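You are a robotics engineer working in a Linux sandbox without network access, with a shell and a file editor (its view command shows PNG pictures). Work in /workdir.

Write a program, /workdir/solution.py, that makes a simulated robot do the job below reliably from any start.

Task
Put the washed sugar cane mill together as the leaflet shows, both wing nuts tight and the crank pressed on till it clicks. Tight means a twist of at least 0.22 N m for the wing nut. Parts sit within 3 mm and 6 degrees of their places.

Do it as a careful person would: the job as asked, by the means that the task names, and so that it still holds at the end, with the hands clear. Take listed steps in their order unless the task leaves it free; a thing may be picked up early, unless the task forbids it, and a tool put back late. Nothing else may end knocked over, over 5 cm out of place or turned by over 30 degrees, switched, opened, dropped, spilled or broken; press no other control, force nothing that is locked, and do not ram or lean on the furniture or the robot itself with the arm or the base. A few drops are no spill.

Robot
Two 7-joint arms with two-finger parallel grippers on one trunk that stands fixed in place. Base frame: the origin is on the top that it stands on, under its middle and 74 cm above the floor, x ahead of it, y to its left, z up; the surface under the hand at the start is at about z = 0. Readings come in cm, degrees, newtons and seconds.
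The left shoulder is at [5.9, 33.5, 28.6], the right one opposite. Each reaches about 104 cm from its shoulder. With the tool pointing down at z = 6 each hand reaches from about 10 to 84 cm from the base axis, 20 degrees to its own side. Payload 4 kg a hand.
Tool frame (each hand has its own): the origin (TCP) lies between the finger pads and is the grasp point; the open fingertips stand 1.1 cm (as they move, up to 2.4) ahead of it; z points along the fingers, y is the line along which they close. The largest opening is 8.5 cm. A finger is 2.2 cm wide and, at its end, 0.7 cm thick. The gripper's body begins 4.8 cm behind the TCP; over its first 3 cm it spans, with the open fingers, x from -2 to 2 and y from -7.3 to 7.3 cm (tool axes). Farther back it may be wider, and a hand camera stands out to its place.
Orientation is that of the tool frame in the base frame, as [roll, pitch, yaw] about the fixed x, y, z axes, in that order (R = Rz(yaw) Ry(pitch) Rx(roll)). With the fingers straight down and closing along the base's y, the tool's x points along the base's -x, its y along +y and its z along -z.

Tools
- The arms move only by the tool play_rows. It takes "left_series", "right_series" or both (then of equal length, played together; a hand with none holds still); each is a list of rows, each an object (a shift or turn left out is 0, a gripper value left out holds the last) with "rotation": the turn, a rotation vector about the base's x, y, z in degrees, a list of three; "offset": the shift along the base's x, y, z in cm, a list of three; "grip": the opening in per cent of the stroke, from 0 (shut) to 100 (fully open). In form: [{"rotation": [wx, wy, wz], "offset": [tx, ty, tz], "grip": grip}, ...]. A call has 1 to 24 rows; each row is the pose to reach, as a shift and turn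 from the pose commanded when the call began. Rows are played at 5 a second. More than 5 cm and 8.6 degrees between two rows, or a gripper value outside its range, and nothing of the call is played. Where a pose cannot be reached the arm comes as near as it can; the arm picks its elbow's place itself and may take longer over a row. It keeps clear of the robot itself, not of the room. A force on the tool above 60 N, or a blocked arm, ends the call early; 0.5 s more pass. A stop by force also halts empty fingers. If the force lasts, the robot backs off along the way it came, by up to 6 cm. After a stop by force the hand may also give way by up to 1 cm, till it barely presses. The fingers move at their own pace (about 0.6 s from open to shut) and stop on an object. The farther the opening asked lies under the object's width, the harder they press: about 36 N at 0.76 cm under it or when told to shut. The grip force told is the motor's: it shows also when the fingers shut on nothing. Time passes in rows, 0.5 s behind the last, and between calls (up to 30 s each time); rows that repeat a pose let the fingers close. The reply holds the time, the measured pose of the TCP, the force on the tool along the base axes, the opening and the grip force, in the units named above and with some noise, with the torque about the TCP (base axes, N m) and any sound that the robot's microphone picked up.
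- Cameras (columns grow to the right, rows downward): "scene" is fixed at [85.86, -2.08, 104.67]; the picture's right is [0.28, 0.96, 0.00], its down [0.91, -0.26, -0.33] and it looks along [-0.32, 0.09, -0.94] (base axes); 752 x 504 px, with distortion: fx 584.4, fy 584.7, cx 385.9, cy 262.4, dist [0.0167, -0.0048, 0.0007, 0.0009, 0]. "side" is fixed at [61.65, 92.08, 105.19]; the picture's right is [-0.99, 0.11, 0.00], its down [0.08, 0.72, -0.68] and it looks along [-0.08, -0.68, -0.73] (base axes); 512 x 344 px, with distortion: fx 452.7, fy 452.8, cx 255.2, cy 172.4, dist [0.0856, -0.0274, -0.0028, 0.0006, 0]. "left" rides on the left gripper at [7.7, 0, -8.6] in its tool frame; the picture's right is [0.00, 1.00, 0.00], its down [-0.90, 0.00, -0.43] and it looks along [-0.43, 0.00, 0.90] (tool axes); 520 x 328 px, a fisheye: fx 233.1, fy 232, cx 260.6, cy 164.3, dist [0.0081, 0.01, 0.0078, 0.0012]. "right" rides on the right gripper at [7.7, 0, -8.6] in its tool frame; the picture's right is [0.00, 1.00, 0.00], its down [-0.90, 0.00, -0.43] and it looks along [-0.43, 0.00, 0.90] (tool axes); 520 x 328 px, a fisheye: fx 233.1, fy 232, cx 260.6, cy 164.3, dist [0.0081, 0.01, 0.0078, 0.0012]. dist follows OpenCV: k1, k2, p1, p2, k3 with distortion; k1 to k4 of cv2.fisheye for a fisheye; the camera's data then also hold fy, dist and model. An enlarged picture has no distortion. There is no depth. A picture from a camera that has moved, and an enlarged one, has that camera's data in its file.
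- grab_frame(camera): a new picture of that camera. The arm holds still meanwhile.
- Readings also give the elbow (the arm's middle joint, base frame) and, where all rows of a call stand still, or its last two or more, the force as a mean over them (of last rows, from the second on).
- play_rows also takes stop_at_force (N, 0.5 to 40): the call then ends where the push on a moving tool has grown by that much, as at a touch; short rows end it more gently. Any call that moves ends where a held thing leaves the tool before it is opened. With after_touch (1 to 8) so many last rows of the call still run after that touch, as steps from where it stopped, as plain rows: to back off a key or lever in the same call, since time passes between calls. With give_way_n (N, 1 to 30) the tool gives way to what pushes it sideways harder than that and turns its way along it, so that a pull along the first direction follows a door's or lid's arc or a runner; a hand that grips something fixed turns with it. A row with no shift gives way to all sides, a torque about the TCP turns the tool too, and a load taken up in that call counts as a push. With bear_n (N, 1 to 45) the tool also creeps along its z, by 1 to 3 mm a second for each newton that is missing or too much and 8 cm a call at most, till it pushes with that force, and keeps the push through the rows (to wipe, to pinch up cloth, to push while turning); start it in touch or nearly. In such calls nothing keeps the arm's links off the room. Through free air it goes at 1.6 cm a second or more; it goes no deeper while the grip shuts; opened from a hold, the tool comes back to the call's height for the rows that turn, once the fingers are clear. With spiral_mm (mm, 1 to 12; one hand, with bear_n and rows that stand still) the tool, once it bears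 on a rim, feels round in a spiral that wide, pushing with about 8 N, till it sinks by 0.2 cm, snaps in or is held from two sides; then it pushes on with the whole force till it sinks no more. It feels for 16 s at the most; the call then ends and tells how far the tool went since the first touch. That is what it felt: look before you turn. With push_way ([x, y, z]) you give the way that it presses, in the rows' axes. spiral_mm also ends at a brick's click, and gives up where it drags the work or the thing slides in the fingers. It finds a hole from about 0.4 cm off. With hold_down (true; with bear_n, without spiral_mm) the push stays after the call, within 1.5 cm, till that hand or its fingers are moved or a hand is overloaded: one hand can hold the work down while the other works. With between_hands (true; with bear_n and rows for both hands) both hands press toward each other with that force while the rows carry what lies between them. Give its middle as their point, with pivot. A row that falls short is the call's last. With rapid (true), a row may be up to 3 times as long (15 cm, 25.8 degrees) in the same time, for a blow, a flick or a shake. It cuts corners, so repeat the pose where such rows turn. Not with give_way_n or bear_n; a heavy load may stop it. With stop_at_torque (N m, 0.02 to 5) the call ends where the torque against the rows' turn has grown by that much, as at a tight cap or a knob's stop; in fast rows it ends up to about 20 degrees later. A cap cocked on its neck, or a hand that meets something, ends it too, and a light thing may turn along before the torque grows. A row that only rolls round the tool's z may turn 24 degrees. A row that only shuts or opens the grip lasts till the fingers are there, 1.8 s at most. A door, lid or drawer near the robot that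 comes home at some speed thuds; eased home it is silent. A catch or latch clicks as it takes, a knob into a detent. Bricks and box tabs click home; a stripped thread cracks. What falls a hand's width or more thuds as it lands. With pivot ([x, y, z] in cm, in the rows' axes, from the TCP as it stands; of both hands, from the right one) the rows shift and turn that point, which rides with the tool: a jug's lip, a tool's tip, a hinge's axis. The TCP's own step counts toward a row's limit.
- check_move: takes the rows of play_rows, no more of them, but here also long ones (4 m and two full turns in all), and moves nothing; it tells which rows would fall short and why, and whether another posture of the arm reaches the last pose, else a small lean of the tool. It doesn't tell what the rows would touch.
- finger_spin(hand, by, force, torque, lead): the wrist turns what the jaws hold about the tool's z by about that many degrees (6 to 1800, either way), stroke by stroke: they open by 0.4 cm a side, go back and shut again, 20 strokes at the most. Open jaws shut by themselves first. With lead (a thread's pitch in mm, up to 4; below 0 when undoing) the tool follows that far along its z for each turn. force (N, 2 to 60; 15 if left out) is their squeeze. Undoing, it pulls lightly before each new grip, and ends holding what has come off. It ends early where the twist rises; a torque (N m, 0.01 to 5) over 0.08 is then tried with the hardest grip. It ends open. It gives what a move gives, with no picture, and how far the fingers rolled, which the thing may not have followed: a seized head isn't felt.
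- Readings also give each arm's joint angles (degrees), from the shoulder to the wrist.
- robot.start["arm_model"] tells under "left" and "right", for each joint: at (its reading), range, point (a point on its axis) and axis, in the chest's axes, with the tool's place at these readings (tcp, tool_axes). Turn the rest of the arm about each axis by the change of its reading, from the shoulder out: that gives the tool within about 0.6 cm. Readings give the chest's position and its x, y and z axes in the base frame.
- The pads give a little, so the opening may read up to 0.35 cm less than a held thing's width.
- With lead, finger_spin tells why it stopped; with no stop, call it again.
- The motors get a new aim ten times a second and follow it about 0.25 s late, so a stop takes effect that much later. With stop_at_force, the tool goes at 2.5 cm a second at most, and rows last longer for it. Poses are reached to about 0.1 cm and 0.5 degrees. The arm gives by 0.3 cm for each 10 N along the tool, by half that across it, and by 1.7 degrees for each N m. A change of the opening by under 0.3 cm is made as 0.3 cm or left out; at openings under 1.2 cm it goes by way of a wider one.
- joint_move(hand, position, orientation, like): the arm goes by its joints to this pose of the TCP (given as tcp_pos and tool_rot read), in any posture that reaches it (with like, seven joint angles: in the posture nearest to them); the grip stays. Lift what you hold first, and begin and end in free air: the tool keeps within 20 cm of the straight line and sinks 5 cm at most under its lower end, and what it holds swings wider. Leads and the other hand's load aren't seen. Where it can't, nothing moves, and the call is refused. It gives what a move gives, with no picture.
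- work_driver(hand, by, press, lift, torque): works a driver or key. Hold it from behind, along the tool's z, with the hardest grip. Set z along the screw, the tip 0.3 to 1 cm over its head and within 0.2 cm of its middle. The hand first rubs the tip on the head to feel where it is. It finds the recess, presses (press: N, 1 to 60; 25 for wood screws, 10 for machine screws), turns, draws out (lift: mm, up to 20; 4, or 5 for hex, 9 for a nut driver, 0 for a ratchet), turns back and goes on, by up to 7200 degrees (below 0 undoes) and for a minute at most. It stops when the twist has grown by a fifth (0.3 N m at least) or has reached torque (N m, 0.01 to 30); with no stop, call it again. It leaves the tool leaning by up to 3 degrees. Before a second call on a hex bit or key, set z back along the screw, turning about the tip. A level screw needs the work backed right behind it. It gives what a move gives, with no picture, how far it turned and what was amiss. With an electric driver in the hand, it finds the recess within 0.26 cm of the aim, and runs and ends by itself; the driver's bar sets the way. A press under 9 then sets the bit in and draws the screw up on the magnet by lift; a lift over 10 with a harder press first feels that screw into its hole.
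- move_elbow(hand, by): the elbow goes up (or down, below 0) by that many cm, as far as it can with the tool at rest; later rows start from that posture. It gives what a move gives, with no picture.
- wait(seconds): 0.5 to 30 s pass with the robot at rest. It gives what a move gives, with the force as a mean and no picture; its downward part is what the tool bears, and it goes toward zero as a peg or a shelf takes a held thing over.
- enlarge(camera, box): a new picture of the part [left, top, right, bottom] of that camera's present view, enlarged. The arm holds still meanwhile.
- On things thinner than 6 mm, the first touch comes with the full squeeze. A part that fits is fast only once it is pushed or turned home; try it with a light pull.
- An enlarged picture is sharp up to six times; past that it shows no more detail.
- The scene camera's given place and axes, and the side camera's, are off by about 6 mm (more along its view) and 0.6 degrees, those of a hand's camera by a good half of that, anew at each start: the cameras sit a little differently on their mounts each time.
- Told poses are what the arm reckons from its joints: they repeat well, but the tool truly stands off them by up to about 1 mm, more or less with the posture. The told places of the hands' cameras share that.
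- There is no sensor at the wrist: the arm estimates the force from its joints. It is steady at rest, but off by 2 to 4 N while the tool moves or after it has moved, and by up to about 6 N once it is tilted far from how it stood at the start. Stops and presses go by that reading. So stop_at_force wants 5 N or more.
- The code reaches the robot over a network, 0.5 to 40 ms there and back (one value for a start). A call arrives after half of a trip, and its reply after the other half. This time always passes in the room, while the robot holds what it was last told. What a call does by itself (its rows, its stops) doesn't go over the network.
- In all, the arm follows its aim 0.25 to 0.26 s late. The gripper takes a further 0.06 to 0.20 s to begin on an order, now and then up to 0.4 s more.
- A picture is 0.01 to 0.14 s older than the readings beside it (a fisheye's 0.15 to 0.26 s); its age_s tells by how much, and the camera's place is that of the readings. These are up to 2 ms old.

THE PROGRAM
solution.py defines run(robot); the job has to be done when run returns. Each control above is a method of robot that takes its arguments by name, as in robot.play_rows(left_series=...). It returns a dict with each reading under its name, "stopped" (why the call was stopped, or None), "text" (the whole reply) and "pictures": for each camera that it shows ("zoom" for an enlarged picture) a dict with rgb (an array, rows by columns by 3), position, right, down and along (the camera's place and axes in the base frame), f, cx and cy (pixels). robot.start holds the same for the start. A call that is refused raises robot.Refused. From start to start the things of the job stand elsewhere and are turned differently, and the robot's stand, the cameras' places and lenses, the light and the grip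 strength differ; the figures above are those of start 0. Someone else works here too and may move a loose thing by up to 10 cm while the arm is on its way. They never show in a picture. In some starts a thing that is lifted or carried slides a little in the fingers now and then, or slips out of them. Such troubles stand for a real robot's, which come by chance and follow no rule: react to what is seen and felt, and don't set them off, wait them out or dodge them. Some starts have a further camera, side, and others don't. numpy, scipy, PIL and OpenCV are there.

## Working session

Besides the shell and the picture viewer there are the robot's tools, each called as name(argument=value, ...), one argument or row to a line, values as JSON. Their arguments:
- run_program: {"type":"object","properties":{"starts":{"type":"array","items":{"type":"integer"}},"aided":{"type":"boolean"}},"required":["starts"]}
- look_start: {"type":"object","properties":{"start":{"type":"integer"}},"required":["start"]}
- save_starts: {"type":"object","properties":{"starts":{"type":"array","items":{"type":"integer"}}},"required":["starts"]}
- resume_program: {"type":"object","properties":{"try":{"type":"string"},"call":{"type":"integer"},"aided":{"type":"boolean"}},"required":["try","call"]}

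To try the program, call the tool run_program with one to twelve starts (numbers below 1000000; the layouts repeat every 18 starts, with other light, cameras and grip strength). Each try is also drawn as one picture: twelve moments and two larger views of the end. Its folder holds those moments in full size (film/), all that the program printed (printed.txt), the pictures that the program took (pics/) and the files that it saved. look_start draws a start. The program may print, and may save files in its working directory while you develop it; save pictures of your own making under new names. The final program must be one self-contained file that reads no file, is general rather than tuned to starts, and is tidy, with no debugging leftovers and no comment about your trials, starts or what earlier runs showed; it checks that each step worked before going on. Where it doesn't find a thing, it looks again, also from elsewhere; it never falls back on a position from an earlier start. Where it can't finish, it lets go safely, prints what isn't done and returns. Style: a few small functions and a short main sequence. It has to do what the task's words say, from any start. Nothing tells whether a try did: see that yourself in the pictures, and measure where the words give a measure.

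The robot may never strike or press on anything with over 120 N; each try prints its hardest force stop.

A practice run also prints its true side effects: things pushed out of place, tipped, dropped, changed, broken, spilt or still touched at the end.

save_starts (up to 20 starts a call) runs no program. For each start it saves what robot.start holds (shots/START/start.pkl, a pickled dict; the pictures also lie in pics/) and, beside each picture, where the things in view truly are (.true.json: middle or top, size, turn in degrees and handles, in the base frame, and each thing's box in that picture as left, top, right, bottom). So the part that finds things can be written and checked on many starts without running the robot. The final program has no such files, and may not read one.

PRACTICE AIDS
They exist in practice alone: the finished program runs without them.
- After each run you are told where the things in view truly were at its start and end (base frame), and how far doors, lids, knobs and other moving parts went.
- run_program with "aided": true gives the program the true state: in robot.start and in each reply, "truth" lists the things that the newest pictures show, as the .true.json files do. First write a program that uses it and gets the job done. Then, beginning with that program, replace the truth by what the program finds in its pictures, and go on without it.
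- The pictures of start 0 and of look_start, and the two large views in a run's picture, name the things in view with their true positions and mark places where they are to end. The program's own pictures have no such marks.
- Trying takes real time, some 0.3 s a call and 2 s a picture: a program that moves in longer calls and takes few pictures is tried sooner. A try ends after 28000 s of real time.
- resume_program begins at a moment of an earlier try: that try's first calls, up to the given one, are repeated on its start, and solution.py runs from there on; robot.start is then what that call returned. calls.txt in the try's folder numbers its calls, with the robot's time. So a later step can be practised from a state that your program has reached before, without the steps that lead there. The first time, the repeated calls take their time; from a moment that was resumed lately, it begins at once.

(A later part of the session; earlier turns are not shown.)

```bash
cd /workdir && sed -n 92,104p runs/060_start161/calls.txt | cut -c1-600; cat src/e_bench.py
```

```text
92 175.2 s play_rows
93 175.8 s play_rows
94 176.8 s wait
95 176.8 s enlarge
96 178.6 s play_rows
97 181.1 s play_rows
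98 181.8 s play_rows
99 182.5 s play_rows
100 184.1 s play_rows
101 186.7 s play_rows
102 187.4 s play_rows
103 188.4 s wait
104 188.4 s enlarge
# ---------------------------------------------------------------- what stands where, and getting about

DOWN = axes((0, 0, 0), -Y, -Z)
CUBE = box(SIDES, SIDES, SIDES)
NOWHERE = shift(z=-1000)
# The leans of a hand at which its camera looks down, the best first.
FROM_ABOVE, ASLANT = (25, 10, -5, 40, -20, 55), (-10, -25, 55, 5, 25, 40)


class Thing:
    """A thing on the table, or, once it has a seat, a part that sits in the frame."""

    def __init__(self, kind, pose):
        self.kind, self.shape, self.pose, self.seat = kind, kind.shape, pose, None

    @property
    def middle(self):
        return self.kind.middle(self.pose)

    @property
    def corners(self):
        return apply(self.pose, self.shape.corners)


class Bench:
    """The robot's arms and what it knows of the table. Misses are the tool's poses at which a grip has failed."""

    def __init__(self, robot):
        self.robot, self.things, self.frame, self.table = robot, [], None, None
        readings = dict(robot.start)
        self.left, self.right = self.arms = [Arm(robot, side, readings) for side in ('left', 'right')]
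        self.scene_mount, self.misses, self.frame_moved = np.eye(4), [], False
        self.fixtures = [(MAST, np.eye(4))] + [(COLUMN, shift(*arm.shoulder[:2])) for arm in self.arms]

    def all_of(self, *kinds):
        return [thing for thing in self.things if thing.kind in kinds]

    def placed(self, *but):
        """The things that no hand holds, as a list of (shape, pose)."""
        but = (*but, *(arm.held for arm in self.arms))
        return [(thing.shape, thing.pose) for thing in self.things if thing not in but]

    def set_frame(self, pose):
        self.frame.pose = pose
        for thing in self.things:
            thing.pose = thing.pose if thing.seat is None else pose @ thing.seat

    def other(self, arm):
        return self.right if arm is self.left else self.left

    def nearest_first(self, point):
        return sorted(self.arms, key=lambda arm: np.linalg.norm(point - arm.shoulder))

    def from_edge(self, point):
        """How far inside the table's outline a point lies."""
        return cv2.pointPolygonTest(self.table, (float(point[0]), float(point[1])), True)

    def level(self, point):
        """The height of the table or board under a point."""
        return max([0.0] + [BOARD_TOP for board in self.all_of(*BOARDS)
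                            if board.shape.distance(apply(inv(board.pose), [[*point[:2], BOARD_TOP / 2]]))[0] < 0])

    def over_mill(self, point):
        return (np.abs(apply(inv(self.frame.pose), point)[:2]) < FRAME.shape.high[:2]).all()

    def room(self, arm, pose, width, enough, *but):
        """How far the arm at this pose keeps from everything, but no more than enough."""
        body, other = arm.body(pose, width), self.other(arm)
        spare = clearance(body, other.body(other.pose, other.width), enough + 3) - 3
        return min(spare, clearance(body[1:], self.fixtures, enough),
                   clearance(body, self.placed(*but), enough), *(lowest(*piece) for piece in body))


def around(points, margin):
    return (points[:, None] + margin * CUBE).reshape(-1, 3)


def raised(pose, height):
    return shift(z=max(0.0, height - pose[2, 3])) @ pose


def waypoints(arm, start, goal):
    """Poses that a way from start to goal may pass: some over both ends and some strewn over the table."""
    poses = [shift(z=rise) @ end for end in (start, goal) for rise in (4, 10, 18, 28)]
    poses += [end @ shift(z=-15) for end in (start, goal)]
    poses += [arm.links(arm.posture(shift(z=4) @ end) - np.eye(6)[1] * back + np.eye(6)[4] * back * keep)[2]
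              for end in (start, goal) for back in (10, 22, 35) for keep in (0, 1)]
    poses += [arm.links(posture)[2] for posture in np.random.default_rng(0).uniform(LOWEST, HIGHEST, (1500, 6))]
    return [pose for pose in poses if arm.slack(pose) > 1 and pose[2, 2] < 0.05 and 12 < pose[0, 3] and pose[2, 3] < 55
            and abs(pose[1, 3]) < 68]


def route(bench, arm, goal, berth):
    """The corners of a short way to the goal that, but for its ends, gives everything this berth; or None."""
    start = arm.pose
    poses = [start, goal, *waypoints(arm, start, goal)]
    postures = np.array([arm.posture(pose) for pose in poses]) * [1, 1, 0.7, 0.5, 0.5, 0.2]
    lengths = np.linalg.norm(postures[:, None] - postures, axis=2) + 3
    rooms = [min(bench.room(arm, end, arm.width, 1.5) - 0.4, 0.8) for end in (start, goal)]

    @functools.lru_cache(None)
    def free(a, b):
        for pose in arm.sweep(poses[a], poses[b], 2, 8):
            margin = min(berth, *(room + 0.12 * gap(pose, end)[0] for room, end in zip(rooms, (start, goal))))
            if bench.room(arm, pose, arm.width, max(margin, 0) + 0.1) < margin:
                return False
        return True

    for _ in range(400):
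        previous, path = dijkstra(lengths, indices=1, return_predecessors=True)[1], [0]
        while path[-1] > 1 or len(path) == 1:
            path.append(previous[path[-1]])
        if path[-1] < 0:
            return None
        blocked = next((pair for pair in zip(path, path[1:]) if not free(*pair)), None)
        if blocked is None:
            return [poses[k] for k in path]
        lengths[blocked] = lengths[blocked[::-1]] = np.inf
    return None


def travel(bench, arm, goal):
    """Takes the hand through free air to the goal."""
    corners = arm.slack(goal) > 0 and (route(bench, arm, goal, 2.5) or route(bench, arm, goal, 1.2))
    if not corners:
        raise Trouble(f'the {arm.side} arm has no free way')
    step, angle = (3.5, 7.0) if arm.held else (6.0, 12.0)
    way = [pose for a, b in zip(corners, corners[1:]) for pose in (*arm.sweep(a, b, step, angle), b)]
    arm.follow(way, not arm.held)
    arm.follow([goal], not arm.held)


def go(bench, arm, goal):
    """Like travel, after the other arm has made way."""
    park(bench, bench.other(arm))
    travel(bench, arm, goal)


def parking(arm):
    return shift(22, arm.outward * 62, 38) @ turn(Z * arm.outward * 60) @ DOWN


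def park(bench, arm):
    if gap(arm.pose, parking(arm))[0] > 2:
        travel(bench, arm, parking(arm))


# ---------------------------------------------------------------- finding the things

def scene_picture(bench):
    """A sharp picture of the whole table."""
    height, width = bench.robot.start['pictures']['scene']['rgb'].shape[:2]
    boxes = [[max(0, i * width / 3 - 4), max(0, j * height / 3 - 3),
              min(width, (i + 1) * width / 3 + 4), min(height, (j + 1) * height / 3 + 3)]
             for i in range(3) for j in range(3)]
    tiles = [bench.robot.enlarge(camera='scene', box=part)['pictures']['zoom'] for part in boxes]
    return Picture(mosaic(tiles), bench.scene_mount, bench.fixtures)


def sighting(bench, pictures, kind, spots, cell, *but):
    """(merit, share of edges confirmed, pose) of what looks most like this kind near the spots.

    The first picture is searched. With a second one from elsewhere, the thing may also lean.
    """
    picture, found = pictures[0], [(0, 0, NOWHERE)]
    others = [(thing.shape, thing.pose) for thing in bench.things
              if thing not in but and (thing.kind not in BOARDS or kind in BOARDS)]
    leaflet = [(thing.shape, thing.pose) for thing in bench.all_of(LEAFLET)]
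    hidden = picture.covered(others + picture.screens, 4) | picture.covered(leaflet, 2.5 / picture.grain(spots[0]))
    ground = picture.on_level(np.mgrid[:picture.size[0]:8, :picture.size[1]:8].T, 0.0)
    beyond = np.array([[bench.from_edge(point) < 2 for point in row] for row in ground], np.uint8)
    hidden |= cv2.resize(beyond, picture.size, interpolation=cv2.INTER_NEAREST) > 0
    clues = Clues(picture, kind, np.mean(spots, 0), cell, hidden)
    tries = [(at_rest, pose) for pose in clues.search(spots, kind.rests, 6)]
    if len(pictures) > 1:
        tries += [(leaning, pose) for pose in [pose for _, pose in tries[:3]] + clues.search(spots, kind.slants, 12)]
    for settle, pose in tries:
        middle, eye = kind.middle(pose), picture.pose[:3, 3]
        rise = bench.level(middle) * (kind in PARTS)
        pose = shift(*(eye - middle) * rise / (eye - middle)[2]) @ pose
        pose, share = settle(pictures, kind, pose, others, 0.2 + kind.shape.radius / 8)
        merit = 2 * share + clues.likeness(pose, kind.shape.top(pose))[clues.half, clues.half]
        if settle is leaning:
            sunk = -min(lowest(kind.shape, pose), clearance([(kind.shape, pose)], bench.placed(*but), 0.0))
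            merit -= 0.2 + max(sunk - 0.15, 0)
        found.append((merit, share, pose))
    return max(found, key=lambda result: result[0])


def table_spots(bench, step, around=(45, 0), reach=75):
    """Points on the table, step apart, within reach of a place."""
    offsets = np.arange(-(reach // step), reach // step + 1) * step
    spots = [np.array([around[0] + x, around[1] + y, 0.0]) for x in offsets for y in offsets]
    return [spot for spot in spots if bench.from_edge(spot) > -step / 2]


def add_best(bench, picture, kind):
    """Notes the thing of this kind that the picture shows best. Returns the merit of that sighting."""
    merit, _, pose = sighting(bench, [picture], kind, table_spots(bench, 16), 10)
    bench.things.append(Thing(kind, pose))
    return merit


def add_leaflet(bench, pictures):
    """Notes the leaflet: a light card that faces the frame, with the green table before and beside it."""
    card = apply(CARD, [(x, y, 0) for x in np.linspace(-20, 20, 11) for y in (1, 4, 9, 15, 22, 28)])
    around = np.vstack([[(x, -11, 0) for x in np.linspace(-20, 20, 11)],
                        apply(CARD, [(22.5 * side, y, 0) for side in SIDES for y in (1, 3, 5, 8, 11, 14)])])
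    points, weights = np.vstack([card, around]), np.r_[np.ones(len(card)), np.full(len(around), -2.0)]
    spots, best = np.array(table_spots(bench, 1.5, bench.frame.middle / 4, 40)), (-np.inf, None)
    votes = [np.pad((p.colours['light'] - p.colours['green']) * ~p.covered(p.screens), 1) for p in pictures]
    for rotation in (turn(Z * yaw) for yaw in range(0, 360, 3)):
        facing = spots[unit(spots - bench.frame.middle) @ rotation[:3, 1] > 0.3]
        scores = np.zeros(len(facing))
        for picture, vote in zip(pictures, votes):
            pixels = picture.project(facing[:, None] + apply(rotation, points))
            pixels = np.clip(pixels + 1, 0, picture.size + 1).astype(int)
            scores += vote[pixels[..., 1], pixels[..., 0]] @ weights
        if len(facing) and scores.max() > best[0]:
            best = scores.max(), shift(*facing[scores.argmax()]) @ rotation
    pose, _ = refine(pictures[-1:], LEAFLET.shape, best[1], [1, 1, 0.01, 0.01, 0.01, 3], [], 2.5)
    bench.things.append(Thing(LEAFLET, pose))


def viewpoint(bench, arm, target, distance, leans, roll, unlike=()):
    """A free pose of the hand from which its camera looks at the target, or None; an early lean and the wrist
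    near that roll are best. Seen from the target, the camera is to stand well off the directions in unlike."""
    poses = []
    for (rank, lean), yaw in itertools.product(enumerate(leans), range(0, 360, 15)):
        tool = turn(Z * yaw) @ DOWN @ turn(Y * lean)
        pose = shift(*target - apply(tool @ arm.camera, [0, -0.15 * distance, distance])) @ tool
        alike = any(tilt_of(direction, (pose @ arm.camera)[:3, 3] - target) < 22 for direction in unlike)
        if arm.slack(pose) > 6:
            poses.append((35 * rank + abs(arm.posture(pose)[5] - roll) + 300 * alike, pose))
    return next((pose for _, pose in sorted(poses, key=lambda pair: pair[0])
                 if clearance(arm.body(pose, 8.5), bench.placed(), 3) >= 3
                 and clearance(gripper(pose, 8.5), bench.fixtures, 3) >= 3), None)


def view(bench, target, distance, pictures=(), unlike=()):
    """Brings a hand's camera over the target or, away from earlier pictures and unlike, aside. Returns that arm."""
    unlike = [*unlike, *(picture.pose[:3, 3] - target for picture in pictures)]
    for arm in bench.nearest_first(target):
        roll = np.clip(arm.posture(arm.pose)[5], -60, 60)
        pose = viewpoint(bench, arm, target, distance, ASLANT if unlike else FROM_ABOVE, roll, unlike)
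        if pose is not None:
            arm.set_width(8.5)
            go(bench, arm, pose)
            return arm
    raise Trouble('no hand can look there')


def edge_on(kind, pose):
    """The directions from which a standing sieve shows its edge alone, and so hides how high its ends are."""
    standing = kind is SIEVE and abs(pose[2, 1]) < 0.7
    return [(pose @ turn(Y * angle))[:3, 0] for angle in range(0, 360, 10) if standing]


def calibrate(bench, arm):
    """Looks at the frame from several sides to learn how the hand's camera truly sits, and where the frame is."""
    frame, pictures = bench.frame, []
    for roll, leans in ((-110, (25, 5, -10)), (-50, (-25, -10, 5, 25)), (50, (-25, -10, 5, 25)), (110, (25, 5, -10))):
        pose = viewpoint(bench, arm, frame.middle, 27, leans, roll)
        if pose is None:
            raise Trouble(f'the {arm.side} hand cannot look at the frame')
        go(bench, arm, pose)
        pictures.append(arm.look(frame.corners))

    def settle(rough, *play):
        """Play is how far the arm's told pose may be off in each picture."""
        def scene(n):
            errors, pose = np.r_[n, np.zeros(24)][12:36].reshape(4, 6), moved(frame.shape, rough, n[:6])
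            return [(p, p.told @ nudge(n[6:12] + error), frame.shape, pose, []) for p, error in zip(small, errors)]

        numbers, spread = 0.0, [2, 2, 0.01, 0.01, 0.01, 2, 0.4, 0.4, 0.6, 0.4, 0.4, 0.4, *play * 4]
        for scale in (0.05, 0.1, 0.2, 0.4, 1.0):
            small = [picture.shrunk(scale) for picture in pictures]
            numbers, shares = fit(scene, spread, (5, 4, 3, 2), numbers)
        return min(shares), moved(frame.shape, rough, numbers[:6]), nudge(numbers[6:12])

    share, pose, mount = max((settle(shift(*1.5 * way) @ flat(frame.pose)) for way in (0 * X, X, -X, Y, -Y)),
                             key=lambda result: result[0])
    if share < 0.62:
        share, pose, mount = settle(pose, 0.08, 0.08, 0.08, 0.16, 0.16, 0.16)
    if share < 0.5:
        raise Trouble('the frame is not where it seemed to be')
    arm.mount = mount
    bench.set_frame(pose)


def find_frame(bench):
    """Looks for the frame anew, around the place where it was."""
    frame, seated = bench.frame, [thing for thing in bench.things if thing.seat is not None]
    picture = view(bench, frame.middle, 36).look()
    merit, _, pose = sighting(bench, [picture], FRAME, table_spots(bench, 7, frame.middle, 14), 4.5, frame, *seated)
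    if merit < 1:
        raise Trouble('the frame is not to be seen')
    bench.set_frame(pose)
    bench.frame_moved = False


def survey(bench):
    """Gets the cameras to agree and notes everything on the table. Returns the parts that it isn't sure of."""
    for arm in bench.arms:
        arm.slide(raised(arm.pose, 40), 4.5)
        arm.swing_to(parking(arm))
    picture = scene_picture(bench)
    bench.table, bench.things = table_outline(picture), []
    if add_best(bench, picture, FRAME) < 1:
        raise Trouble('the frame is not to be seen')
    bench.frame = bench.things[0]
    go(bench, bench.right, shift(*bench.frame.pose[:2, 3] - (5, 8), 36) @ DOWN @ turn(Y * -6))
    add_leaflet(bench, [picture, bench.right.look()])
    told = bench.frame.middle
    for arm in (bench.right, bench.left):
        calibrate(bench, arm)
    true_pose = shift(*(bench.frame.middle - told)[:2]) @ picture.pose
    picture.mount = bench.scene_mount = inv(picture.told) @ true_pose
    bench.table = table_outline(picture)
    for kind in BOARDS:
        add_best(bench, picture, kind)
        board = bench.things[-1]
        close = view(bench, board.middle, 32).look()
        board.pose = kind.nearest(at_rest([close], kind, board.pose, bench.placed(board), 1.2)[0], bench.frame.pose)
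    return [bench.things[-1] for kind in PARTS if add_best(bench, picture, kind) < 1.9]
```

```bash
cd /workdir && cat src/f_plans.py
```

```text
# ---------------------------------------------------------------- ways to hold and to carry the parts

STAND_OFF = 4.5
Carry = collections.namedtuple('Carry', 'cost grip start end onward', defaults=[None])


class Grip:
    """The tool's pose in a part's own axes, the part's width there, and whether it can be fitted so.

    The open fingers are wider than the part by spare; told to shut so far, they may miss its width by play.
    The fingertips aim deeper by press, so as to graze the table.
    """

    def __init__(self, pose, width, final=False, cost=0, spare=1.2, play=0.35, press=0.0, shut=0.0):
        self.pose, self.width, self.final, self.cost, self.play = pose, width, final, cost, play
        self.opening, self.press, self.shut = min(8.4, width + spare), press, shut

    def fits(self, width):
        """Whether fingers that have shut to this width hold the part."""
        return width > self.shut + EMPTY and abs(width + 0.1 - self.width) < self.play


def grips(point, closing, approach, width, bite, leans=(0,), final=False, cost=0, **more):
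    """Grips whose fingertips reach by bite past a point. They lean about the line of closing, the best first."""
    return [Grip(axes(point, side * closing, apply(turn(closing * lean), approach)) @ shift(z=bite - fingertip(width)),
                 width, final, cost + abs(lean - leans[0]), **more) for lean in leans for side in SIDES]


LEANS = (0, 12, -12, 25, -25)
GRIPS = {
    PAN: grips((0, -7.45, 2.2), Y, -Z, 0.3, 1.15, (0,), True) + grips((0, -7.45, 2.2), Y, -Z, 0.3, 0.9, LEANS, True, 10)
    + grips((0, 7.45, 2.2), Y, -Z, 0.3, 1.2, LEANS) + grips((0, -7.45, 2.2), Y, -Z, 0.3, 1.2, LEANS)
    + grips((4.05, 0, 2.2), X, -Z, 0.3, 1.2, LEANS) + grips((-4.05, 0, 2.2), X, -Z, 0.3, 1.2, LEANS),
    SIEVE: grips((0, 0, 4.2), Y, -Z, 0.3, 1.4, LEANS, True) + grips((0, 0, 1.9), X, -Y, 7.4, 0.13, press=0.3, shut=6.9),
    LOWER: grips((0, 0, 0), Y, -Z, 3.9, 0.9, LEANS, True),
    DRIVE: grips((0.3, 0, 0), Y, -Z, 3.95, 0.9, LEANS, True),
    BLOCK: grips((0, 0, 1.6), X, -Z, 1.8, 1.0, (0,), True) + grips((0, 0, 1.6), X, -Z, 1.8, 1.5, LEANS)
    + grips((0, 0, 0), Y, -X, 2.38, 0.0, (-45, -30, -60)) + grips((0, 0, 0), X, -Y, 1.8, 0.0, (45, 30, 60)),
    PLATE: grips((0, 0, 0.4), Y, -Z, 5.6, 0.8, LEANS, True) + grips((5.2, 0, -0.95), X, Z, 1.6, 0.1, (30, 45))
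    + grips((4.8, 2.8, 0.4), Z, -Y, 0.8, 1.7, (0,)) + grips((-4.8, 2.8, 0.4), Z, -Y, 0.8, 1.7, (0,)),
    NUT: grips((0, 0, 2.2), Y, -Z, 0.35, 0.8, (0,), True) + grips((0, 0, 1.1), Z, -Y, 2.15, 0.65, LEANS, play=0.7),
    CRANK: grips((1.61, 0, -2.8), X, -Y, 0.82, 0.5, (0, -15), True, spare=0.6)
    + grips((1.61, 0, -2.8), X, Y, 0.82, 0.65, (0, 15), True)
    + grips((4.8, 0, -7.5), Z, Y, 2.6, 0.5, (45, 30, 60, 0, -30))
    + grips((4.8, 0, -7.5), Z, -Y, 2.6, 0.5, (-45, -30, -60, 0, 30)),
}
# A lying nut is held by its wing tips and tipped about the rim of its hub, to a slant from which it settles upright.
WING_TIPS = grips((0, -0.76, 1.5), X, -Y, 3.55, 0, press=0.15, shut=3.15)
TIPPING = [shift(y=-0.76) @ turn(X * -angle) @ shift(y=0.76) for angle in range(0, 61, 6)]


def pinches(thing):
    """Rough grips, good only for moving the thing to a better place. The best catch its widest points well."""
    pose, found = thing.kind.level(thing.pose), []
    along = axes(thing.middle, pose[:3, np.abs(pose[2, :3]).argmin()], -Z)
    for yaw, lean, lift in itertools.product(range(0, 360, 15), (0, 15, -15, 30, -30), (0.05, 0.45, 0.9)):
        tool = along @ turn(Z * yaw) @ turn(Y * lean)
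        tool = shift(z=thing.corners[:, 2].min() + lift + 1.1 * abs(tool[2, 0]) - tool[2, 3]) @ tool
        points = apply(inv(tool) @ thing.pose, thing.shape.skin)
        caught, near = (points[(np.abs(points[:, 0]) < 1.1 + more) & (points[:, 2] < more), 1] for more in (-0.2, 0.3))
        if len(caught) and 0.2 < np.ptp(near) < 7.5:
            width = np.ptp(near)
            tool = tool @ shift(0, (near.min() + near.max()) / 2, -fingertip(width))
            cost = 30 * width + 100 * (width - np.ptp(caught) + lift) + abs(lean)
            found.append(Grip(inv(pose) @ tool, width, False, cost, 1.5, 2.0))
    return found


def awkwardness(bench, arm, thing, pose, grip, least_room=0.1):
    """What it costs the arm to hold the thing at this pose with this grip; inf if it can't."""
    tool = pose @ grip.pose
    back, lean = tool @ shift(z=-STAND_OFF), tilt_of(tool[:3, 2], -Z)
    if lean > 91 or min(arm.slack(tool), arm.slack(back), arm.slack(shift(z=5) @ tool)) < 3:
        return np.inf
    if any(within(gap(tool @ turn(Z * flip), miss), 0.5, 8) for miss in bench.misses for flip in (0, 180)):
        return np.inf
    boards = bench.all_of(*BOARDS)
    floors, others = [(board.shape, board.pose) for board in boards], bench.placed(thing, *boards)
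    hands = [gripper(tool, grip.width), gripper(tool, grip.opening), gripper(back, grip.opening)]
    if any(min(lowest(*piece) for piece in hand) < -0.2 or clearance(hand, floors, 0.0) < -0.2 for hand in hands[:2]):
        return np.inf
    room = min(clearance(hand + arm.body(tool, 0)[:2], others + bench.fixtures[:1], 1.5) for hand in hands)
    snags = clearance(gripper(shift(z=0.5) @ tool, grip.opening)[:1], floors, 0.15) < 0.15
    posture = arm.posture(tool)
    strain = max(0, 25 - arm.slack(tool)) + 0.05 * abs(posture[5]) + 0.1 * abs(posture[3])
    return np.inf if room < least_room else grip.cost + 0.5 * lean + strain + 15 / room + 50 * snags


def ways(bench, arm, thing, among, *poses):
    """For each of these grips that is possible at one of the poses, its least cost and the pose that gives it."""
    variants = [variant for pose in poses for variant in thing.kind.variants(pose)]
    costs = {grip: min(((awkwardness(bench, arm, thing, variant, grip), variant) for variant in variants),
                       key=lambda pair: pair[0]) for grip in among}
    return {grip: pair for grip, pair in costs.items() if pair[0] < np.inf}


def cheapest(carries):
    return min([Carry(np.inf, None, None, None), *carries], key=lambda carry: carry.cost)


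def best_carry(first, second, more=0.0):
    """The cheapest carry with a grip that two sets of ways share; more is added to its cost."""
    return cheapest(Carry(first[grip][0] + second[grip][0] + more, grip, first[grip][1], second[grip][1])
                    for grip in first if grip in second)


def tipping(start, end):
    """The poses of a lying nut that is turned on the spot and then tipped to its end pose."""
    turned = end @ inv(TIPPING[-1])
    return between(start, turned, 1, 8)[:-1] + [turned @ step for step in TIPPING]


def tippings(bench, arm, thing, pose, yaws=(0,), least_room=0.8):
    """The carries with which the arm can stand up a nut that lies at this pose on a level place, far from the edge."""
    if thing.kind is not NUT or abs(pose[2, 2]) > 0.1 or bench.from_edge(pose[:3, 3]) < 9:
        return
    lying = axes(pose[:3, 3], Z, pose[:3, 2])
    if np.ptp([bench.level(point) for point in around(apply(lying, [-Z, 2 * Z]), 0.8 + least_room)]) > 0:
        return
    for grip, yaw in itertools.product(WING_TIPS, yaws):
        end = lying @ turn(Y * yaw) @ TIPPING[-1]
        way = tipping(lying, end)[::-1]
        if (end @ grip.pose)[2, 0] > 0 and all(arm.slack(step @ grip.pose) > 3 for step in way):
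            cost = max(awkwardness(bench, arm, thing, step, grip, least_room) for step in (*way[::4], lying))
            yield Carry(cost + 0.1 * abs(yaw), grip, lying, end)


def free_spots(bench, thing, giver, taker, size=1):
    """Places on the table or on a board that one arm reaches and where the other works easily, the best first.

    They are bare as far around as the thing reaches, times size.
    """
    heights = np.full((400, 400), -1.0, np.float32)
    solids = [np.c_[bench.table, np.zeros(len(bench.table))]]
    solids += [apply(pose, solid) for shape, pose in bench.placed(thing) + bench.fixtures for solid in shape.solids]
    for solid in sorted(solids, key=lambda corners: corners[:, 2].max()):
        outline = cv2.convexHull((solid[:, 1::-1] * 2 + 200).round().astype(np.int32))
        cv2.fillConvexPoly(heights, outline, solid[:, 2].max())
    on_table, on_board, inside = (cv2.distanceTransform(np.uint8(mask), cv2.DIST_L2, 5) / 2 for mask in
                                  (np.abs(heights) < 0.1, np.abs(heights - BOARD_TOP) < 0.1, heights >= 0))
    room = on_table + on_board
    places = np.dstack([*(np.indices(heights.shape) - 200) / 2, heights])
    reach = {hand: np.linalg.norm((places - hand.shoulder)[..., :2], axis=2) for hand in bench.arms}
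    far = np.linalg.norm(places - thing.middle, axis=2)
    merits = (6 * np.minimum(room - thing.shape.radius, 6) + 2 * np.minimum(inside, 22) - np.abs(reach[taker] - 48)
              - np.maximum(reach[giver] - 64, 0) - (1 if thing.kind is NUT else 0.3) * far)
    merits[(room < size * thing.shape.radius + 1) | (places[..., 0] < 15) | (np.minimum(*reach.values()) < 27)
           | (reach[taker] > 70) | (reach[giver] > 80)] = -np.inf
    spots = []
    while len(spots) < (12 if thing.kind is NUT else 4) and merits.max() > -np.inf:
        spots.append(places.reshape(-1, 3)[merits.argmax()])
        merits[np.linalg.norm(places - spots[-1], axis=2) < 8] = -np.inf
    return spots


def handovers(bench, giver, thing, holds, fits):
    """The carries of a flat part that is held the wrong way to where the other hand can take it the right way.

    A sieve can't be stood on the table, so it has to go on from there to one of that hand's fits.
    """
    taker, wrong = bench.other(giver), [grip for grip in holds if not grip.final and thing.kind in (SIEVE, PLATE)]
    spots = [spot for spot in table_spots(bench, 10, (48, 0), 20) if wrong and bench.from_edge(spot) > 10
             and clearance([(thing.shape, shift(*spot))], [(FRAME.shape, bench.frame.pose)]) == 3]
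    for spot, yaw, slant in itertools.product(spots, range(0, 360, 30), (75, 50)):
        pose = shift(*spot + 22 * Z) @ turn(Z * yaw) @ turn(X * slant)
        first = best_carry(holds, ways(bench, giver, thing, wrong, pose))
        takes = ways(bench, taker, thing, [grip for grip in GRIPS[thing.kind] if grip.final and first.grip], pose)
        onward = best_carry(takes, fits if thing.kind is SIEVE else takes)
        if not onward.grip:
            continue
        body, tool = giver.body(first.end @ first.grip.pose, first.grip.opening), onward.start @ onward.grip.pose
        if all(clearance(body, taker.body(tool @ shift(z=-back), onward.grip.opening), 6) >= 0.8 + back / 5
               for back in range(0, 21, 5)):
            yield first._replace(cost=first.cost + onward.cost + gap(pose, thing.pose)[0], onward=onward)


def plan(bench, thing, goals, fitters):
    """(arm, carry, whether it is the last) for the first of the fewest carries that get the thing to a goal,
    by a fitter, or that get a lying nut upright. Failing that, the carry ends nowhere: any bare place will do."""
    kind = thing.kind
    arms = bench.nearest_first(thing.middle)
    takes = {arm: ways(bench, arm, thing, GRIPS[kind], thing.pose) for arm in arms}
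    fits = {arm: ways(bench, arm, thing, [grip for grip in GRIPS[kind] if grip.final and arm in fitters], *goals)
            for arm in arms}

    def last_carry(arm, pose, holds, *freedom):
        return cheapest([best_carry(holds, fits[arm]), *tippings(bench, arm, thing, pose, *freedom)])

    @functools.lru_cache(None)
    def stopovers(fitter, spot):
        """The thing's poses at a spot, and what it costs to get on from each in one carry, in two and at all."""
        poses = [shift(*spot) @ turn(Z * yaw) @ rest for rest in kind.stands for yaw in range(0, 360, 30)]
        stops = [ways(bench, fitter, thing, GRIPS[kind], pose) for pose in poses]
        one = [last_carry(fitter, pose, stop).cost for pose, stop in zip(poses, stops)]
        two = [min(best_carry(stop, other, more).cost for other, more in zip(stops, one)) for stop in stops]
        return poses, one, two, [0] * len(poses)

    for arm in arms:
        carry = cheapest([last_carry(arm, thing.pose, takes[arm], range(-160, 161, 20), 0.3),
                          *handovers(bench, arm, thing, takes[arm], fits[bench.other(arm)])])
        if carry.grip:
            return arm, carry, True
    for (further, rough), arm, fitter in itertools.product(((1, False), (2, False), (2, True), (3, False)), arms,
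                                                           [arm for arm in arms if fits[arm]]):
        if rough:
            more = ways(bench, arm, thing, pinches(thing), thing.pose)
            takes[arm].update(sorted(more.items(), key=lambda item: item[1][0])[:16])
        spots = [stopovers(fitter, tuple(spot)) for spot in free_spots(bench, thing, arm, fitter) if takes[arm]]
        carry = cheapest(best_carry(takes[arm], ways(bench, arm, thing, takes[arm], pose), more + 8 * rank)
                         for rank, stops in enumerate(spots)
                         for pose, more in zip(stops[0], stops[further]) if more < np.inf)
        if carry.grip:
            return arm, carry, False
    for arm in arms:
        carry = cheapest(Carry(cost, grip, pose, NOWHERE) for grip, (cost, pose) in takes[arm].items())
        if carry.grip:
            return arm, carry, False
    bench.misses.clear()
    raise Trouble(f'no hand has a grip for the {kind.name}')
```

```bash
cd /workdir && cat src/g_handling.py
```

```text
# ---------------------------------------------------------------- looking at a part, taking it and setting it down

ON_TABLE, OVER_MILL = 1.1, 16.5


def inspect(bench, thing, spot):
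    """Looks closely for the thing at a spot; from two sides, unless it clearly rests as usual. Returns the pictures."""
    size, middle, pictures, blind = thing.shape.radius, np.r_[spot[:2], bench.level(spot) + 1.5], [], []
    for _ in range(2):
        arm = view(bench, middle, 19 + 0.8 * size, pictures, blind)
        pictures.append(arm.look(middle + (size + 2) * CUBE * [1, 1, 0]))
        merit, share, pose = sighting(bench, pictures, thing.kind, [middle * [1, 1, 0]], 3, thing)
        blind = edge_on(thing.kind, pose)
        if pose is NOWHERE or share > 0.66 and not blind:
            break
    if share < (0.6 if merit < 1.3 else 0.3):
        raise Trouble(f'the {thing.kind.name} is not there')
    thing.pose = pose
    return pictures


def guesses(bench, thing):
    """Spots where the thing may be: where it was, then what wide views show near there, from afar and all over."""
    def shown(picture, spots, cell):
        merit, _, pose = sighting(bench, [picture], thing.kind, spots, cell, thing)
        return [thing.kind.middle(pose)] if merit > 1.0 else []

    def near(spot):
        try:
            return shown(view(bench, spot * [1, 1, 0], 30).look(), table_spots(bench, 7, spot, 14), 4.5)
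        except Trouble:
            return []

    if thing.pose is not NOWHERE:
        yield thing.middle
        yield from near(thing.middle)
    for arm in bench.arms:
        park(bench, arm)
    yield from shown(scene_picture(bench), table_spots(bench, 16), 10)
    for spot in (*(board.middle for board in bench.all_of(*BOARDS)), *table_spots(bench, 26, reach=55)):
        yield from near(spot)


def locate(bench, thing):
    """Finds a loose thing exactly. Returns close pictures of it."""
    for spot in guesses(bench, thing):
        with contextlib.suppress(Trouble):
            return inspect(bench, thing, spot)
    thing.pose = NOWHERE
    raise Missing(f'the {thing.kind.name} is not to be seen')


def grasp(bench, arm, thing, pose, grip, pictures=()):
    """Shuts the fingers on the thing, which has about this pose; the pictures show it from elsewhere.

    Returns by how much the thing is rolled from the pose that the grip is made for.
    """
    arm.set_width(grip.opening)
    go(bench, arm, pose @ grip.pose @ shift(z=-STAND_OFF))
    pictures = [*pictures, arm.look(around(thing.corners, 0.7))]
    level, screens = thing.kind.level(thing.pose), bench.placed(thing)
    starts = thing.pose, level @ inv(thing.pose) @ level
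    rough, _ = max((at_rest(pictures, thing.kind, start, screens, 0.6) for start in starts), key=lambda pair: pair[1])
    thing.pose, share = at_rest(pictures[-1:], thing.kind, rough, screens, 0.15)
    if share < 0.35:
        raise Trouble(f'the {thing.kind.name} has moved')
    tool = thing.kind.nearest(thing.pose, pose) @ grip.pose
    tool = shift(z=max(0, bench.level(tool[:3, 3]) - 0.05 - lowest(*gripper(tool, grip.width)[0])) - grip.press) @ tool
    arm.slide(tool @ shift(z=-STAND_OFF))
    arm.slide(tool, stop_at_force=7)
    arrived = gap(arm.pose, tool)[0] < 0.35
    if arrived:
        arm.set_width(grip.shut)
    if not arrived or not grip.fits(arm.width):
        bench.misses.append(tool)
        arm.set_width(grip.opening)
        arm.slide(tool @ shift(z=-STAND_OFF))
        raise Trouble(f'the {thing.kind.name} is not between the fingers' if arrived else 'something is in the way')
    rolled = inv(thing.kind.level(thing.pose)) @ thing.pose
    arm.hold(thing, grip, inv(grip.pose) @ rolled)
    return rolled


def lift(bench, arm):
    """Lifts the held thing off what it stands on, or out of the mill."""
    pose = arm.pose @ arm.in_hand
    rise = (OVER_MILL - lowest(arm.held.shape, pose)) * bench.over_mill(arm.held.kind.middle(pose))
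    arm.slide(shift(z=max(rise, 3)) @ arm.pose, 1.0)


def take(bench, arm, thing, carry, pictures):
    """Picks the thing up. Returns the pose that it will have at the end of the carry."""
    rolled = grasp(bench, arm, thing, carry.start, carry.grip, pictures)
    if carry.grip.final:
        see_gripped(bench, arm, arm.look(around(thing.corners, 0.5)))
    lift(bench, arm)
    return carry.end @ rolled


def fit_held(bench, arm, picture, spread, doubt, angle=0):
    """Like refine, for the held thing: it moves between the pads, from a start that is turned there by angle."""
    thing, tool = arm.held, arm.pose
    pads = axes(apply(tool, (0, 0, fingertip(arm.width) - 0.7)), tool[:3, 1], Z - tool[:3, 1] * tool[2, 1])
    start = moved(thing.shape, tool @ arm.bias @ arm.in_hand, np.r_[0, 0, 0, Y * angle], pads)
    level, down, swing = spread
    return refine([picture], thing.shape, start, [level, 0.03, down, 0.2, swing, 0.2], bench.placed(), doubt, pads)


def see_gripped(bench, arm, picture):
    """Learns how the thing sits in the fingers while it still stands at a known height, and so by how much it
    looks farther from the camera than it is."""
    thing = arm.held
    seen, share = fit_held(bench, arm, picture, (0.15, 0.15, 0.2), 0.3)
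    if share < 0.25:
        raise Trouble(f'the {thing.kind.name} sits askew in the fingers')
    sight = thing.kind.middle(seen) - picture.pose[:3, 3]
    arm.bias = shift(*sight @ arm.pose[:3, :3] * (thing.kind.middle(seen) - thing.middle)[2] / min(sight[2], -5))
    arm.in_hand = inv(arm.pose @ arm.bias) @ seen


def see_held(bench, arm, picture):
    """Corrects where the held thing sits in the fingers. The more it would have slid, the clearer that has to show."""
    fits = [fit_held(bench, arm, picture, spread, doubt)
            for spread, doubt in (((0.02, 0.02, 0.2), 0.6), ((0.02, 0.5, 2), 1.2), ((0.5, 0.5, 8), 1.2))]
    if max(share for _, share in fits) < 0.45:
        fits += [fit_held(bench, arm, picture, (0.5, 0.5, 8), 1.2, angle) for angle in range(-75, 76, 10)]
    seen, share = fits[np.argmax([share - (0, 0.03, 0.15)[min(k, 2)] for k, (_, share) in enumerate(fits)])]
    arm.in_hand = inv(arm.pose @ arm.bias) @ seen
    arm.held.pose = arm.pose @ arm.in_hand
    if share < 0.25:
        raise Trouble(f'the {arm.held.kind.name} sits askew in the fingers')


def bring(arm, pose):
    """The pose of the tool that puts the held thing at this pose."""
    return pose @ inv(arm.in_hand)


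def let_go(bench, arm):
    """Opens the fingers, if they hold anything, and draws them back."""
    if arm.held:
        arm.held.pose, arm.held = arm.pose @ arm.in_hand, None
        bench.set_frame(bench.frame.pose)
        arm.set_width(max(arm.grip.opening, arm.width + 0.6))
        arm.slide(arm.pose @ shift(z=-STAND_OFF), 1.5)


def set_down(bench, arm, pose):
    """Stands the held thing on the table."""
    go(bench, arm, bring(arm, shift(z=2.0) @ pose))
    if not arm.slide(bring(arm, shift(z=0.4) @ pose), 0.4, stop_at_force=6):
        arm.slide(bring(arm, shift(z=-0.1) @ pose), 0.1, stop_at_force=6)
    let_go(bench, arm)


def stand_up(bench, arm, nut, carry, pictures):
    """Tips a lying nut up in its place. The hold on its wing tips is poor, so it stays low."""
    grasp(bench, arm, nut, carry.start, carry.grip, pictures)
    lying = shift(z=bench.level(nut.middle)) @ grounded(nut.shape, NUT.nearest(nut.pose, carry.start))
    way = [step @ inv(lying) @ arm.pose for step in tipping(lying, lying @ inv(carry.start) @ carry.end)]
    arm.follow([shift(z=0.35) @ pose for pose in (arm.pose, *way[:-1])] + [shift(z=0.12) @ way[-1]])
    let_go(bench, arm)


def hand_over(bench, giver, pose, carry):
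    """Holds the thing out at this pose, and takes it with the other hand for that carry. Returns that arm."""
    taker, thing, grip = bench.other(giver), giver.held, carry.grip
    go(bench, giver, bring(giver, pose))
    tool = giver.pose @ shift(z=-0.1) @ giver.in_hand @ inv(pose) @ carry.start @ grip.pose
    taker.set_width(grip.opening)
    travel(bench, taker, tool @ shift(z=-STAND_OFF))
    if not taker.slide(tool, stop_at_force=7):
        taker.set_width(grip.shut)
    if not grip.fits(taker.width):
        taker.set_width(grip.opening)
        taker.slide(tool @ shift(z=-STAND_OFF))
        raise Trouble(f'the {thing.kind.name} does not pass from hand to hand')
    giver.held = None
    taker.hold(thing, grip, inv(grip.pose))
    giver.set_width(giver.grip.opening)
    giver.slide(giver.pose @ shift(z=-STAND_OFF), 1.5)
    return taker


def put_aside(bench, arm, elsewhere=False):
    """Stands the held thing on the place of the table that it came from or else on a bare one."""
    thing, kind = arm.held, arm.held.kind
    rolled = inv(kind.level(arm.taken_from)) @ arm.taken_from
    grip = Grip(rolled @ inv(arm.in_hand), arm.width)
    hanging = DOWN @ inv(grip.pose)
    hanging = shift(z=-min(lowest(thing.shape, hanging), lowest(*gripper(DOWN, arm.width)[0]))) @ hanging

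    def places(rests, size):
        poses = [shift(*spot) @ turn(Z * yaw) @ rest for spot in free_spots(bench, thing, arm, arm, size)
                 for yaw in range(0, 360, 30) for rest in rests]
        return [pose for pose in poses if clearance([(thing.shape, shift(z=0.3) @ pose)], bench.placed(), 0.2) >= 0.2]

    back = [kind.level(arm.taken_from)] if lowest(thing.shape, arm.taken_from) < ON_TABLE and not elsewhere else []
    for poses in (back, places(kind.stands, 1), places(kind.stands, 0.5), places([hanging], 0.5)):
        costs = [awkwardness(bench, arm, thing, pose, grip) for pose in poses]
        if min(costs, default=np.inf) < np.inf:
            return set_down(bench, arm, poses[np.argmin(costs)] @ rolled)
    raise Trouble(f'there is no place for the {kind.name}')
```

```bash
cd /workdir && grep -n "leant" -r runs/*/log.txt | cut -c1-330 | awk -F: '{print $1}' | uniq -c; grep -n "leant\|^\[9[0-9] \|^\[10[01] " runs/060_start161/log.txt | cut -c1-420; ls runs/060_start161 | head -30; cat m_all.py | head -150
```

```text
      2 runs/024_start4/log.txt
     30 runs/037_start71/log.txt
      2 runs/037_start73/log.txt
      5 runs/060_start161/log.txt
44:[90 358s] sighting juice pan 1 (2.57, 0.69) err [0.1, -0.03, -0.43] yaw 145.0/146.0 tilt 0.4/7 (call 90)
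45:[90 359s] plan juice pan right grip 5 final True pick [10.0, 73.0, 29.0, -9.0, 69.0, 47.0] put [43.0, 56.0, 66.0, -14.0, 60.0, 104.0] [49.37, -1.13, 1.4]
46:[95 364s]    <genexpr> ['juice pan'] moved [-0.09, -0.03, 0.3, 2.9, 3.2, 0.5] share 0.65 fig 8 err [0.01, -0.06, -0.13] yaw 145.5/146.0 tilt 4.1/7 (call 95)
47:[95 365s]    <genexpr> ['juice pan'] moved [-0.09, -0.03, 0.3, 2.9, 3.2, 0.5] share 0.65 fig 9 err [0.01, -0.06, -0.13] yaw 145.5/146.0 tilt 4.1/7 (call 95)
48:[95 365s]    grasp ['juice pan'] moved [-0.03, 0.02, 0.08, 1.9, 2.4, 0.0] share 0.8 fig 10 err [-0.02, -0.04, -0.06] yaw 145.6/146.0 tilt 7.2/7 (call 95)
49:[97 368s]     play_rows the right upper arm leant on something, up to 42 N
50:[98 368s]     play_rows the right upper arm leant on something, up to 42 N
51:[99 369s]     play_rows right hand out of reach, approached as far as the arm can: row 1 (row 1: joint 4 at its end (1 is at the shoulder); short by 1.9 cm and 1.0 degrees) the right upper arm leant on something, up to 42 N
52:[99 369s] PRINT fit_part: something is in the way
53:[100 370s]     play_rows the right upper arm leant on something, up to 46 N
54:[101 371s]     play_rows the right upper arm leant on something, up to 43 N
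calls.txt
ck_0073_survey.pkl
ck_0145_pan.pkl
ck_0235_sieve.pkl
ck_0269_roller.pkl
ck_0333_block.pkl
ck_0365_block.pkl
ck_0403_roller.pkl
ck_0436_plate.pkl
ck_0549_nut.pkl
ck_0648_tight.pkl
ck_0793_nut.pkl
ck_0892_tight.pkl
ck_0938_crank.pkl
ck_0944_end.pkl
d0038_001_cal.jpg
d0061_002_cal.jpg
d0066_003_survey.jpg
d0073_004_survey.jpg
d0073_005_survey.jpg
d0085_006_inspect.jpg
d0090_007_inspect.jpg
d0095_008_<genexpr>.jpg
d0095_009_<genexpr>.jpg
d0095_010_grasp.jpg
d0110_011_inspect.jpg
d0115_012_inspect.jpg
d0120_013_<genexpr>.jpg
d0120_014_<genexpr>.jpg
d0120_015_grasp.jpg
_run = run
def dev_main(bench):
    if not BLOB:
        init = Bench.__init__
        def keep(self, robot): init(self, robot); DEV['bench'] = self
        Bench.__init__ = keep
        return _run(bench.robot)
    for kind in SEATS:
        for thing in bench.all_of(kind):
            if thing.seat is None: attempt(bench, 5, fit_part, thing)
            if kind is NUT and thing.seat[2, 3] > NUT_HOME + 0.01: attempt(bench, 2, tighten, thing)
    for arm in bench.arms:
        attempt(bench, 2, park, arm)
    say('ALL DONE')
```

```bash
cd /workdir && ls runs/060_start161/film runs/060_start161/*.png runs/060*161*.png 2>/dev/null; grep -n "ELBOW" runs/060_start161/log.txt; grep -n "^MAST\|^COLUMN\|^UPPER_ARM\|^FOREARM\|^CARD\|^LEAFLET" -A3 src/b_shapes.py | head -60; grep -n "leant" runs/024_start4/log.txt runs/037_start73/log.txt runs/037_start71/log.txt | cut -c1-260 | head -8; grep -n "ELBOW" dev*.py | head
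```

```text
runs/060_start161/film.png

runs/060_start161/film:
00_0s.png
01_44s.png
02_86s.png
03_187s.png
04_275s.png
05_377s.png
06_536s.png
07_734s.png
08_952s.png
09_1180s.png
10_1380s.png
11_1570s.png
146:[310 931s] ELBOW right 16.8 go [-13.0, 37.0, 97.0, -0.0, 46.0, -12.0] [36.0, -24.0, 57.0]
9:CARD = shift(y=-9.5, z=0.3) @ turn(X * 60)
10-
11-
12-def frame_shape():
--
112:UPPER_ARM = Shape([np.vstack([lathe([(11.0, 5.7)], sides=8) * [1, 1.4, 1],
113-                              lathe([(42.0, 7.0)], sides=8) * [1, 1.7, 1]])], spacing=1.5)
114:FOREARM = Shape([lathe([(0.0, 5.5), (34.0, 5.5)], sides=8)], spacing=1.5)
115:COLUMN = Shape([lathe([(0.0, 5.0), (16.0, 5.0), (28.0, 6.5), (33.0, 5.0)], sides=10)], spacing=1.5)
116:MAST = Shape([box((-12, 5), (-4.5, 4.5), (0, 12)), lathe([(0.0, 3.5), (90.0, 3.5)], sides=8)], spacing=1.5)
117-
118-
119-def fingertip(width):
--
198:LEAFLET = Kind('leaflet', leaflet_shape(), 'light')
199-WIDE_BOARD = Kind('wide board', board_shape(13, 12, 1.8, itertools.product((2.9, 8.1), (-8.1, -6.9))), 'dark',
200-                  same=[Z * 180])
201-LONG_BOARD = Kind('long board', board_shape(11.5, 15, 1.6, itertools.product((-3.9, 2.1), (2.0, 5.4, 9.4, 12.9)),
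runs/024_start4/log.txt:41:[678 249s]     play_rows the left upper arm leant on something, up to 42 N hardest press of base, trunk or arm so far: 46 N
runs/024_start4/log.txt:42:[679 250s]     play_rows the left upper arm leant on something, up to 42 N hardest press of base, trunk or arm so far: 46 N
runs/037_start73/log.txt:218:[511 792s]     play_rows the left upper arm leant on something, up to 10 N
runs/037_start73/log.txt:219:[512 793s]     move_elbow left hand out of reach, approached as far as the arm can: row 1 the left upper arm leant on something, up to 9 N
runs/037_start71/log.txt:45:[79 282s]     play_rows the right upper arm leant on something, up to 40 N hardest press of base, trunk or arm so far: 40 N
runs/037_start71/log.txt:46:[80 283s]     play_rows the right upper arm leant on something, up to 40 N hardest press of base, trunk or arm so far: 40 N
runs/037_start71/log.txt:47:[81 283s]     play_rows right hand out of reach, approached as far as the arm can: row 1 (row 1: joint 4 at its end (1 is at the shoulder); short by 1.0 cm and 1.0 degrees) the right upper arm leant on something, up to 40 N hardest 
runs/037_start71/log.txt:49:[82 284s]     play_rows the right upper arm leant on something, up to 35 N hardest press of base, trunk or arm so far: 40 N
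dev_watch.py:95:    if e > 15 and control == 'play_rows' and DEV['n'] > 3: say('ELBOW', self.side, e, sys._getframe(4).f_code.co_name, self.posture(self.pose).round().tolist(), self.reading('elbow').round().tolist())
```

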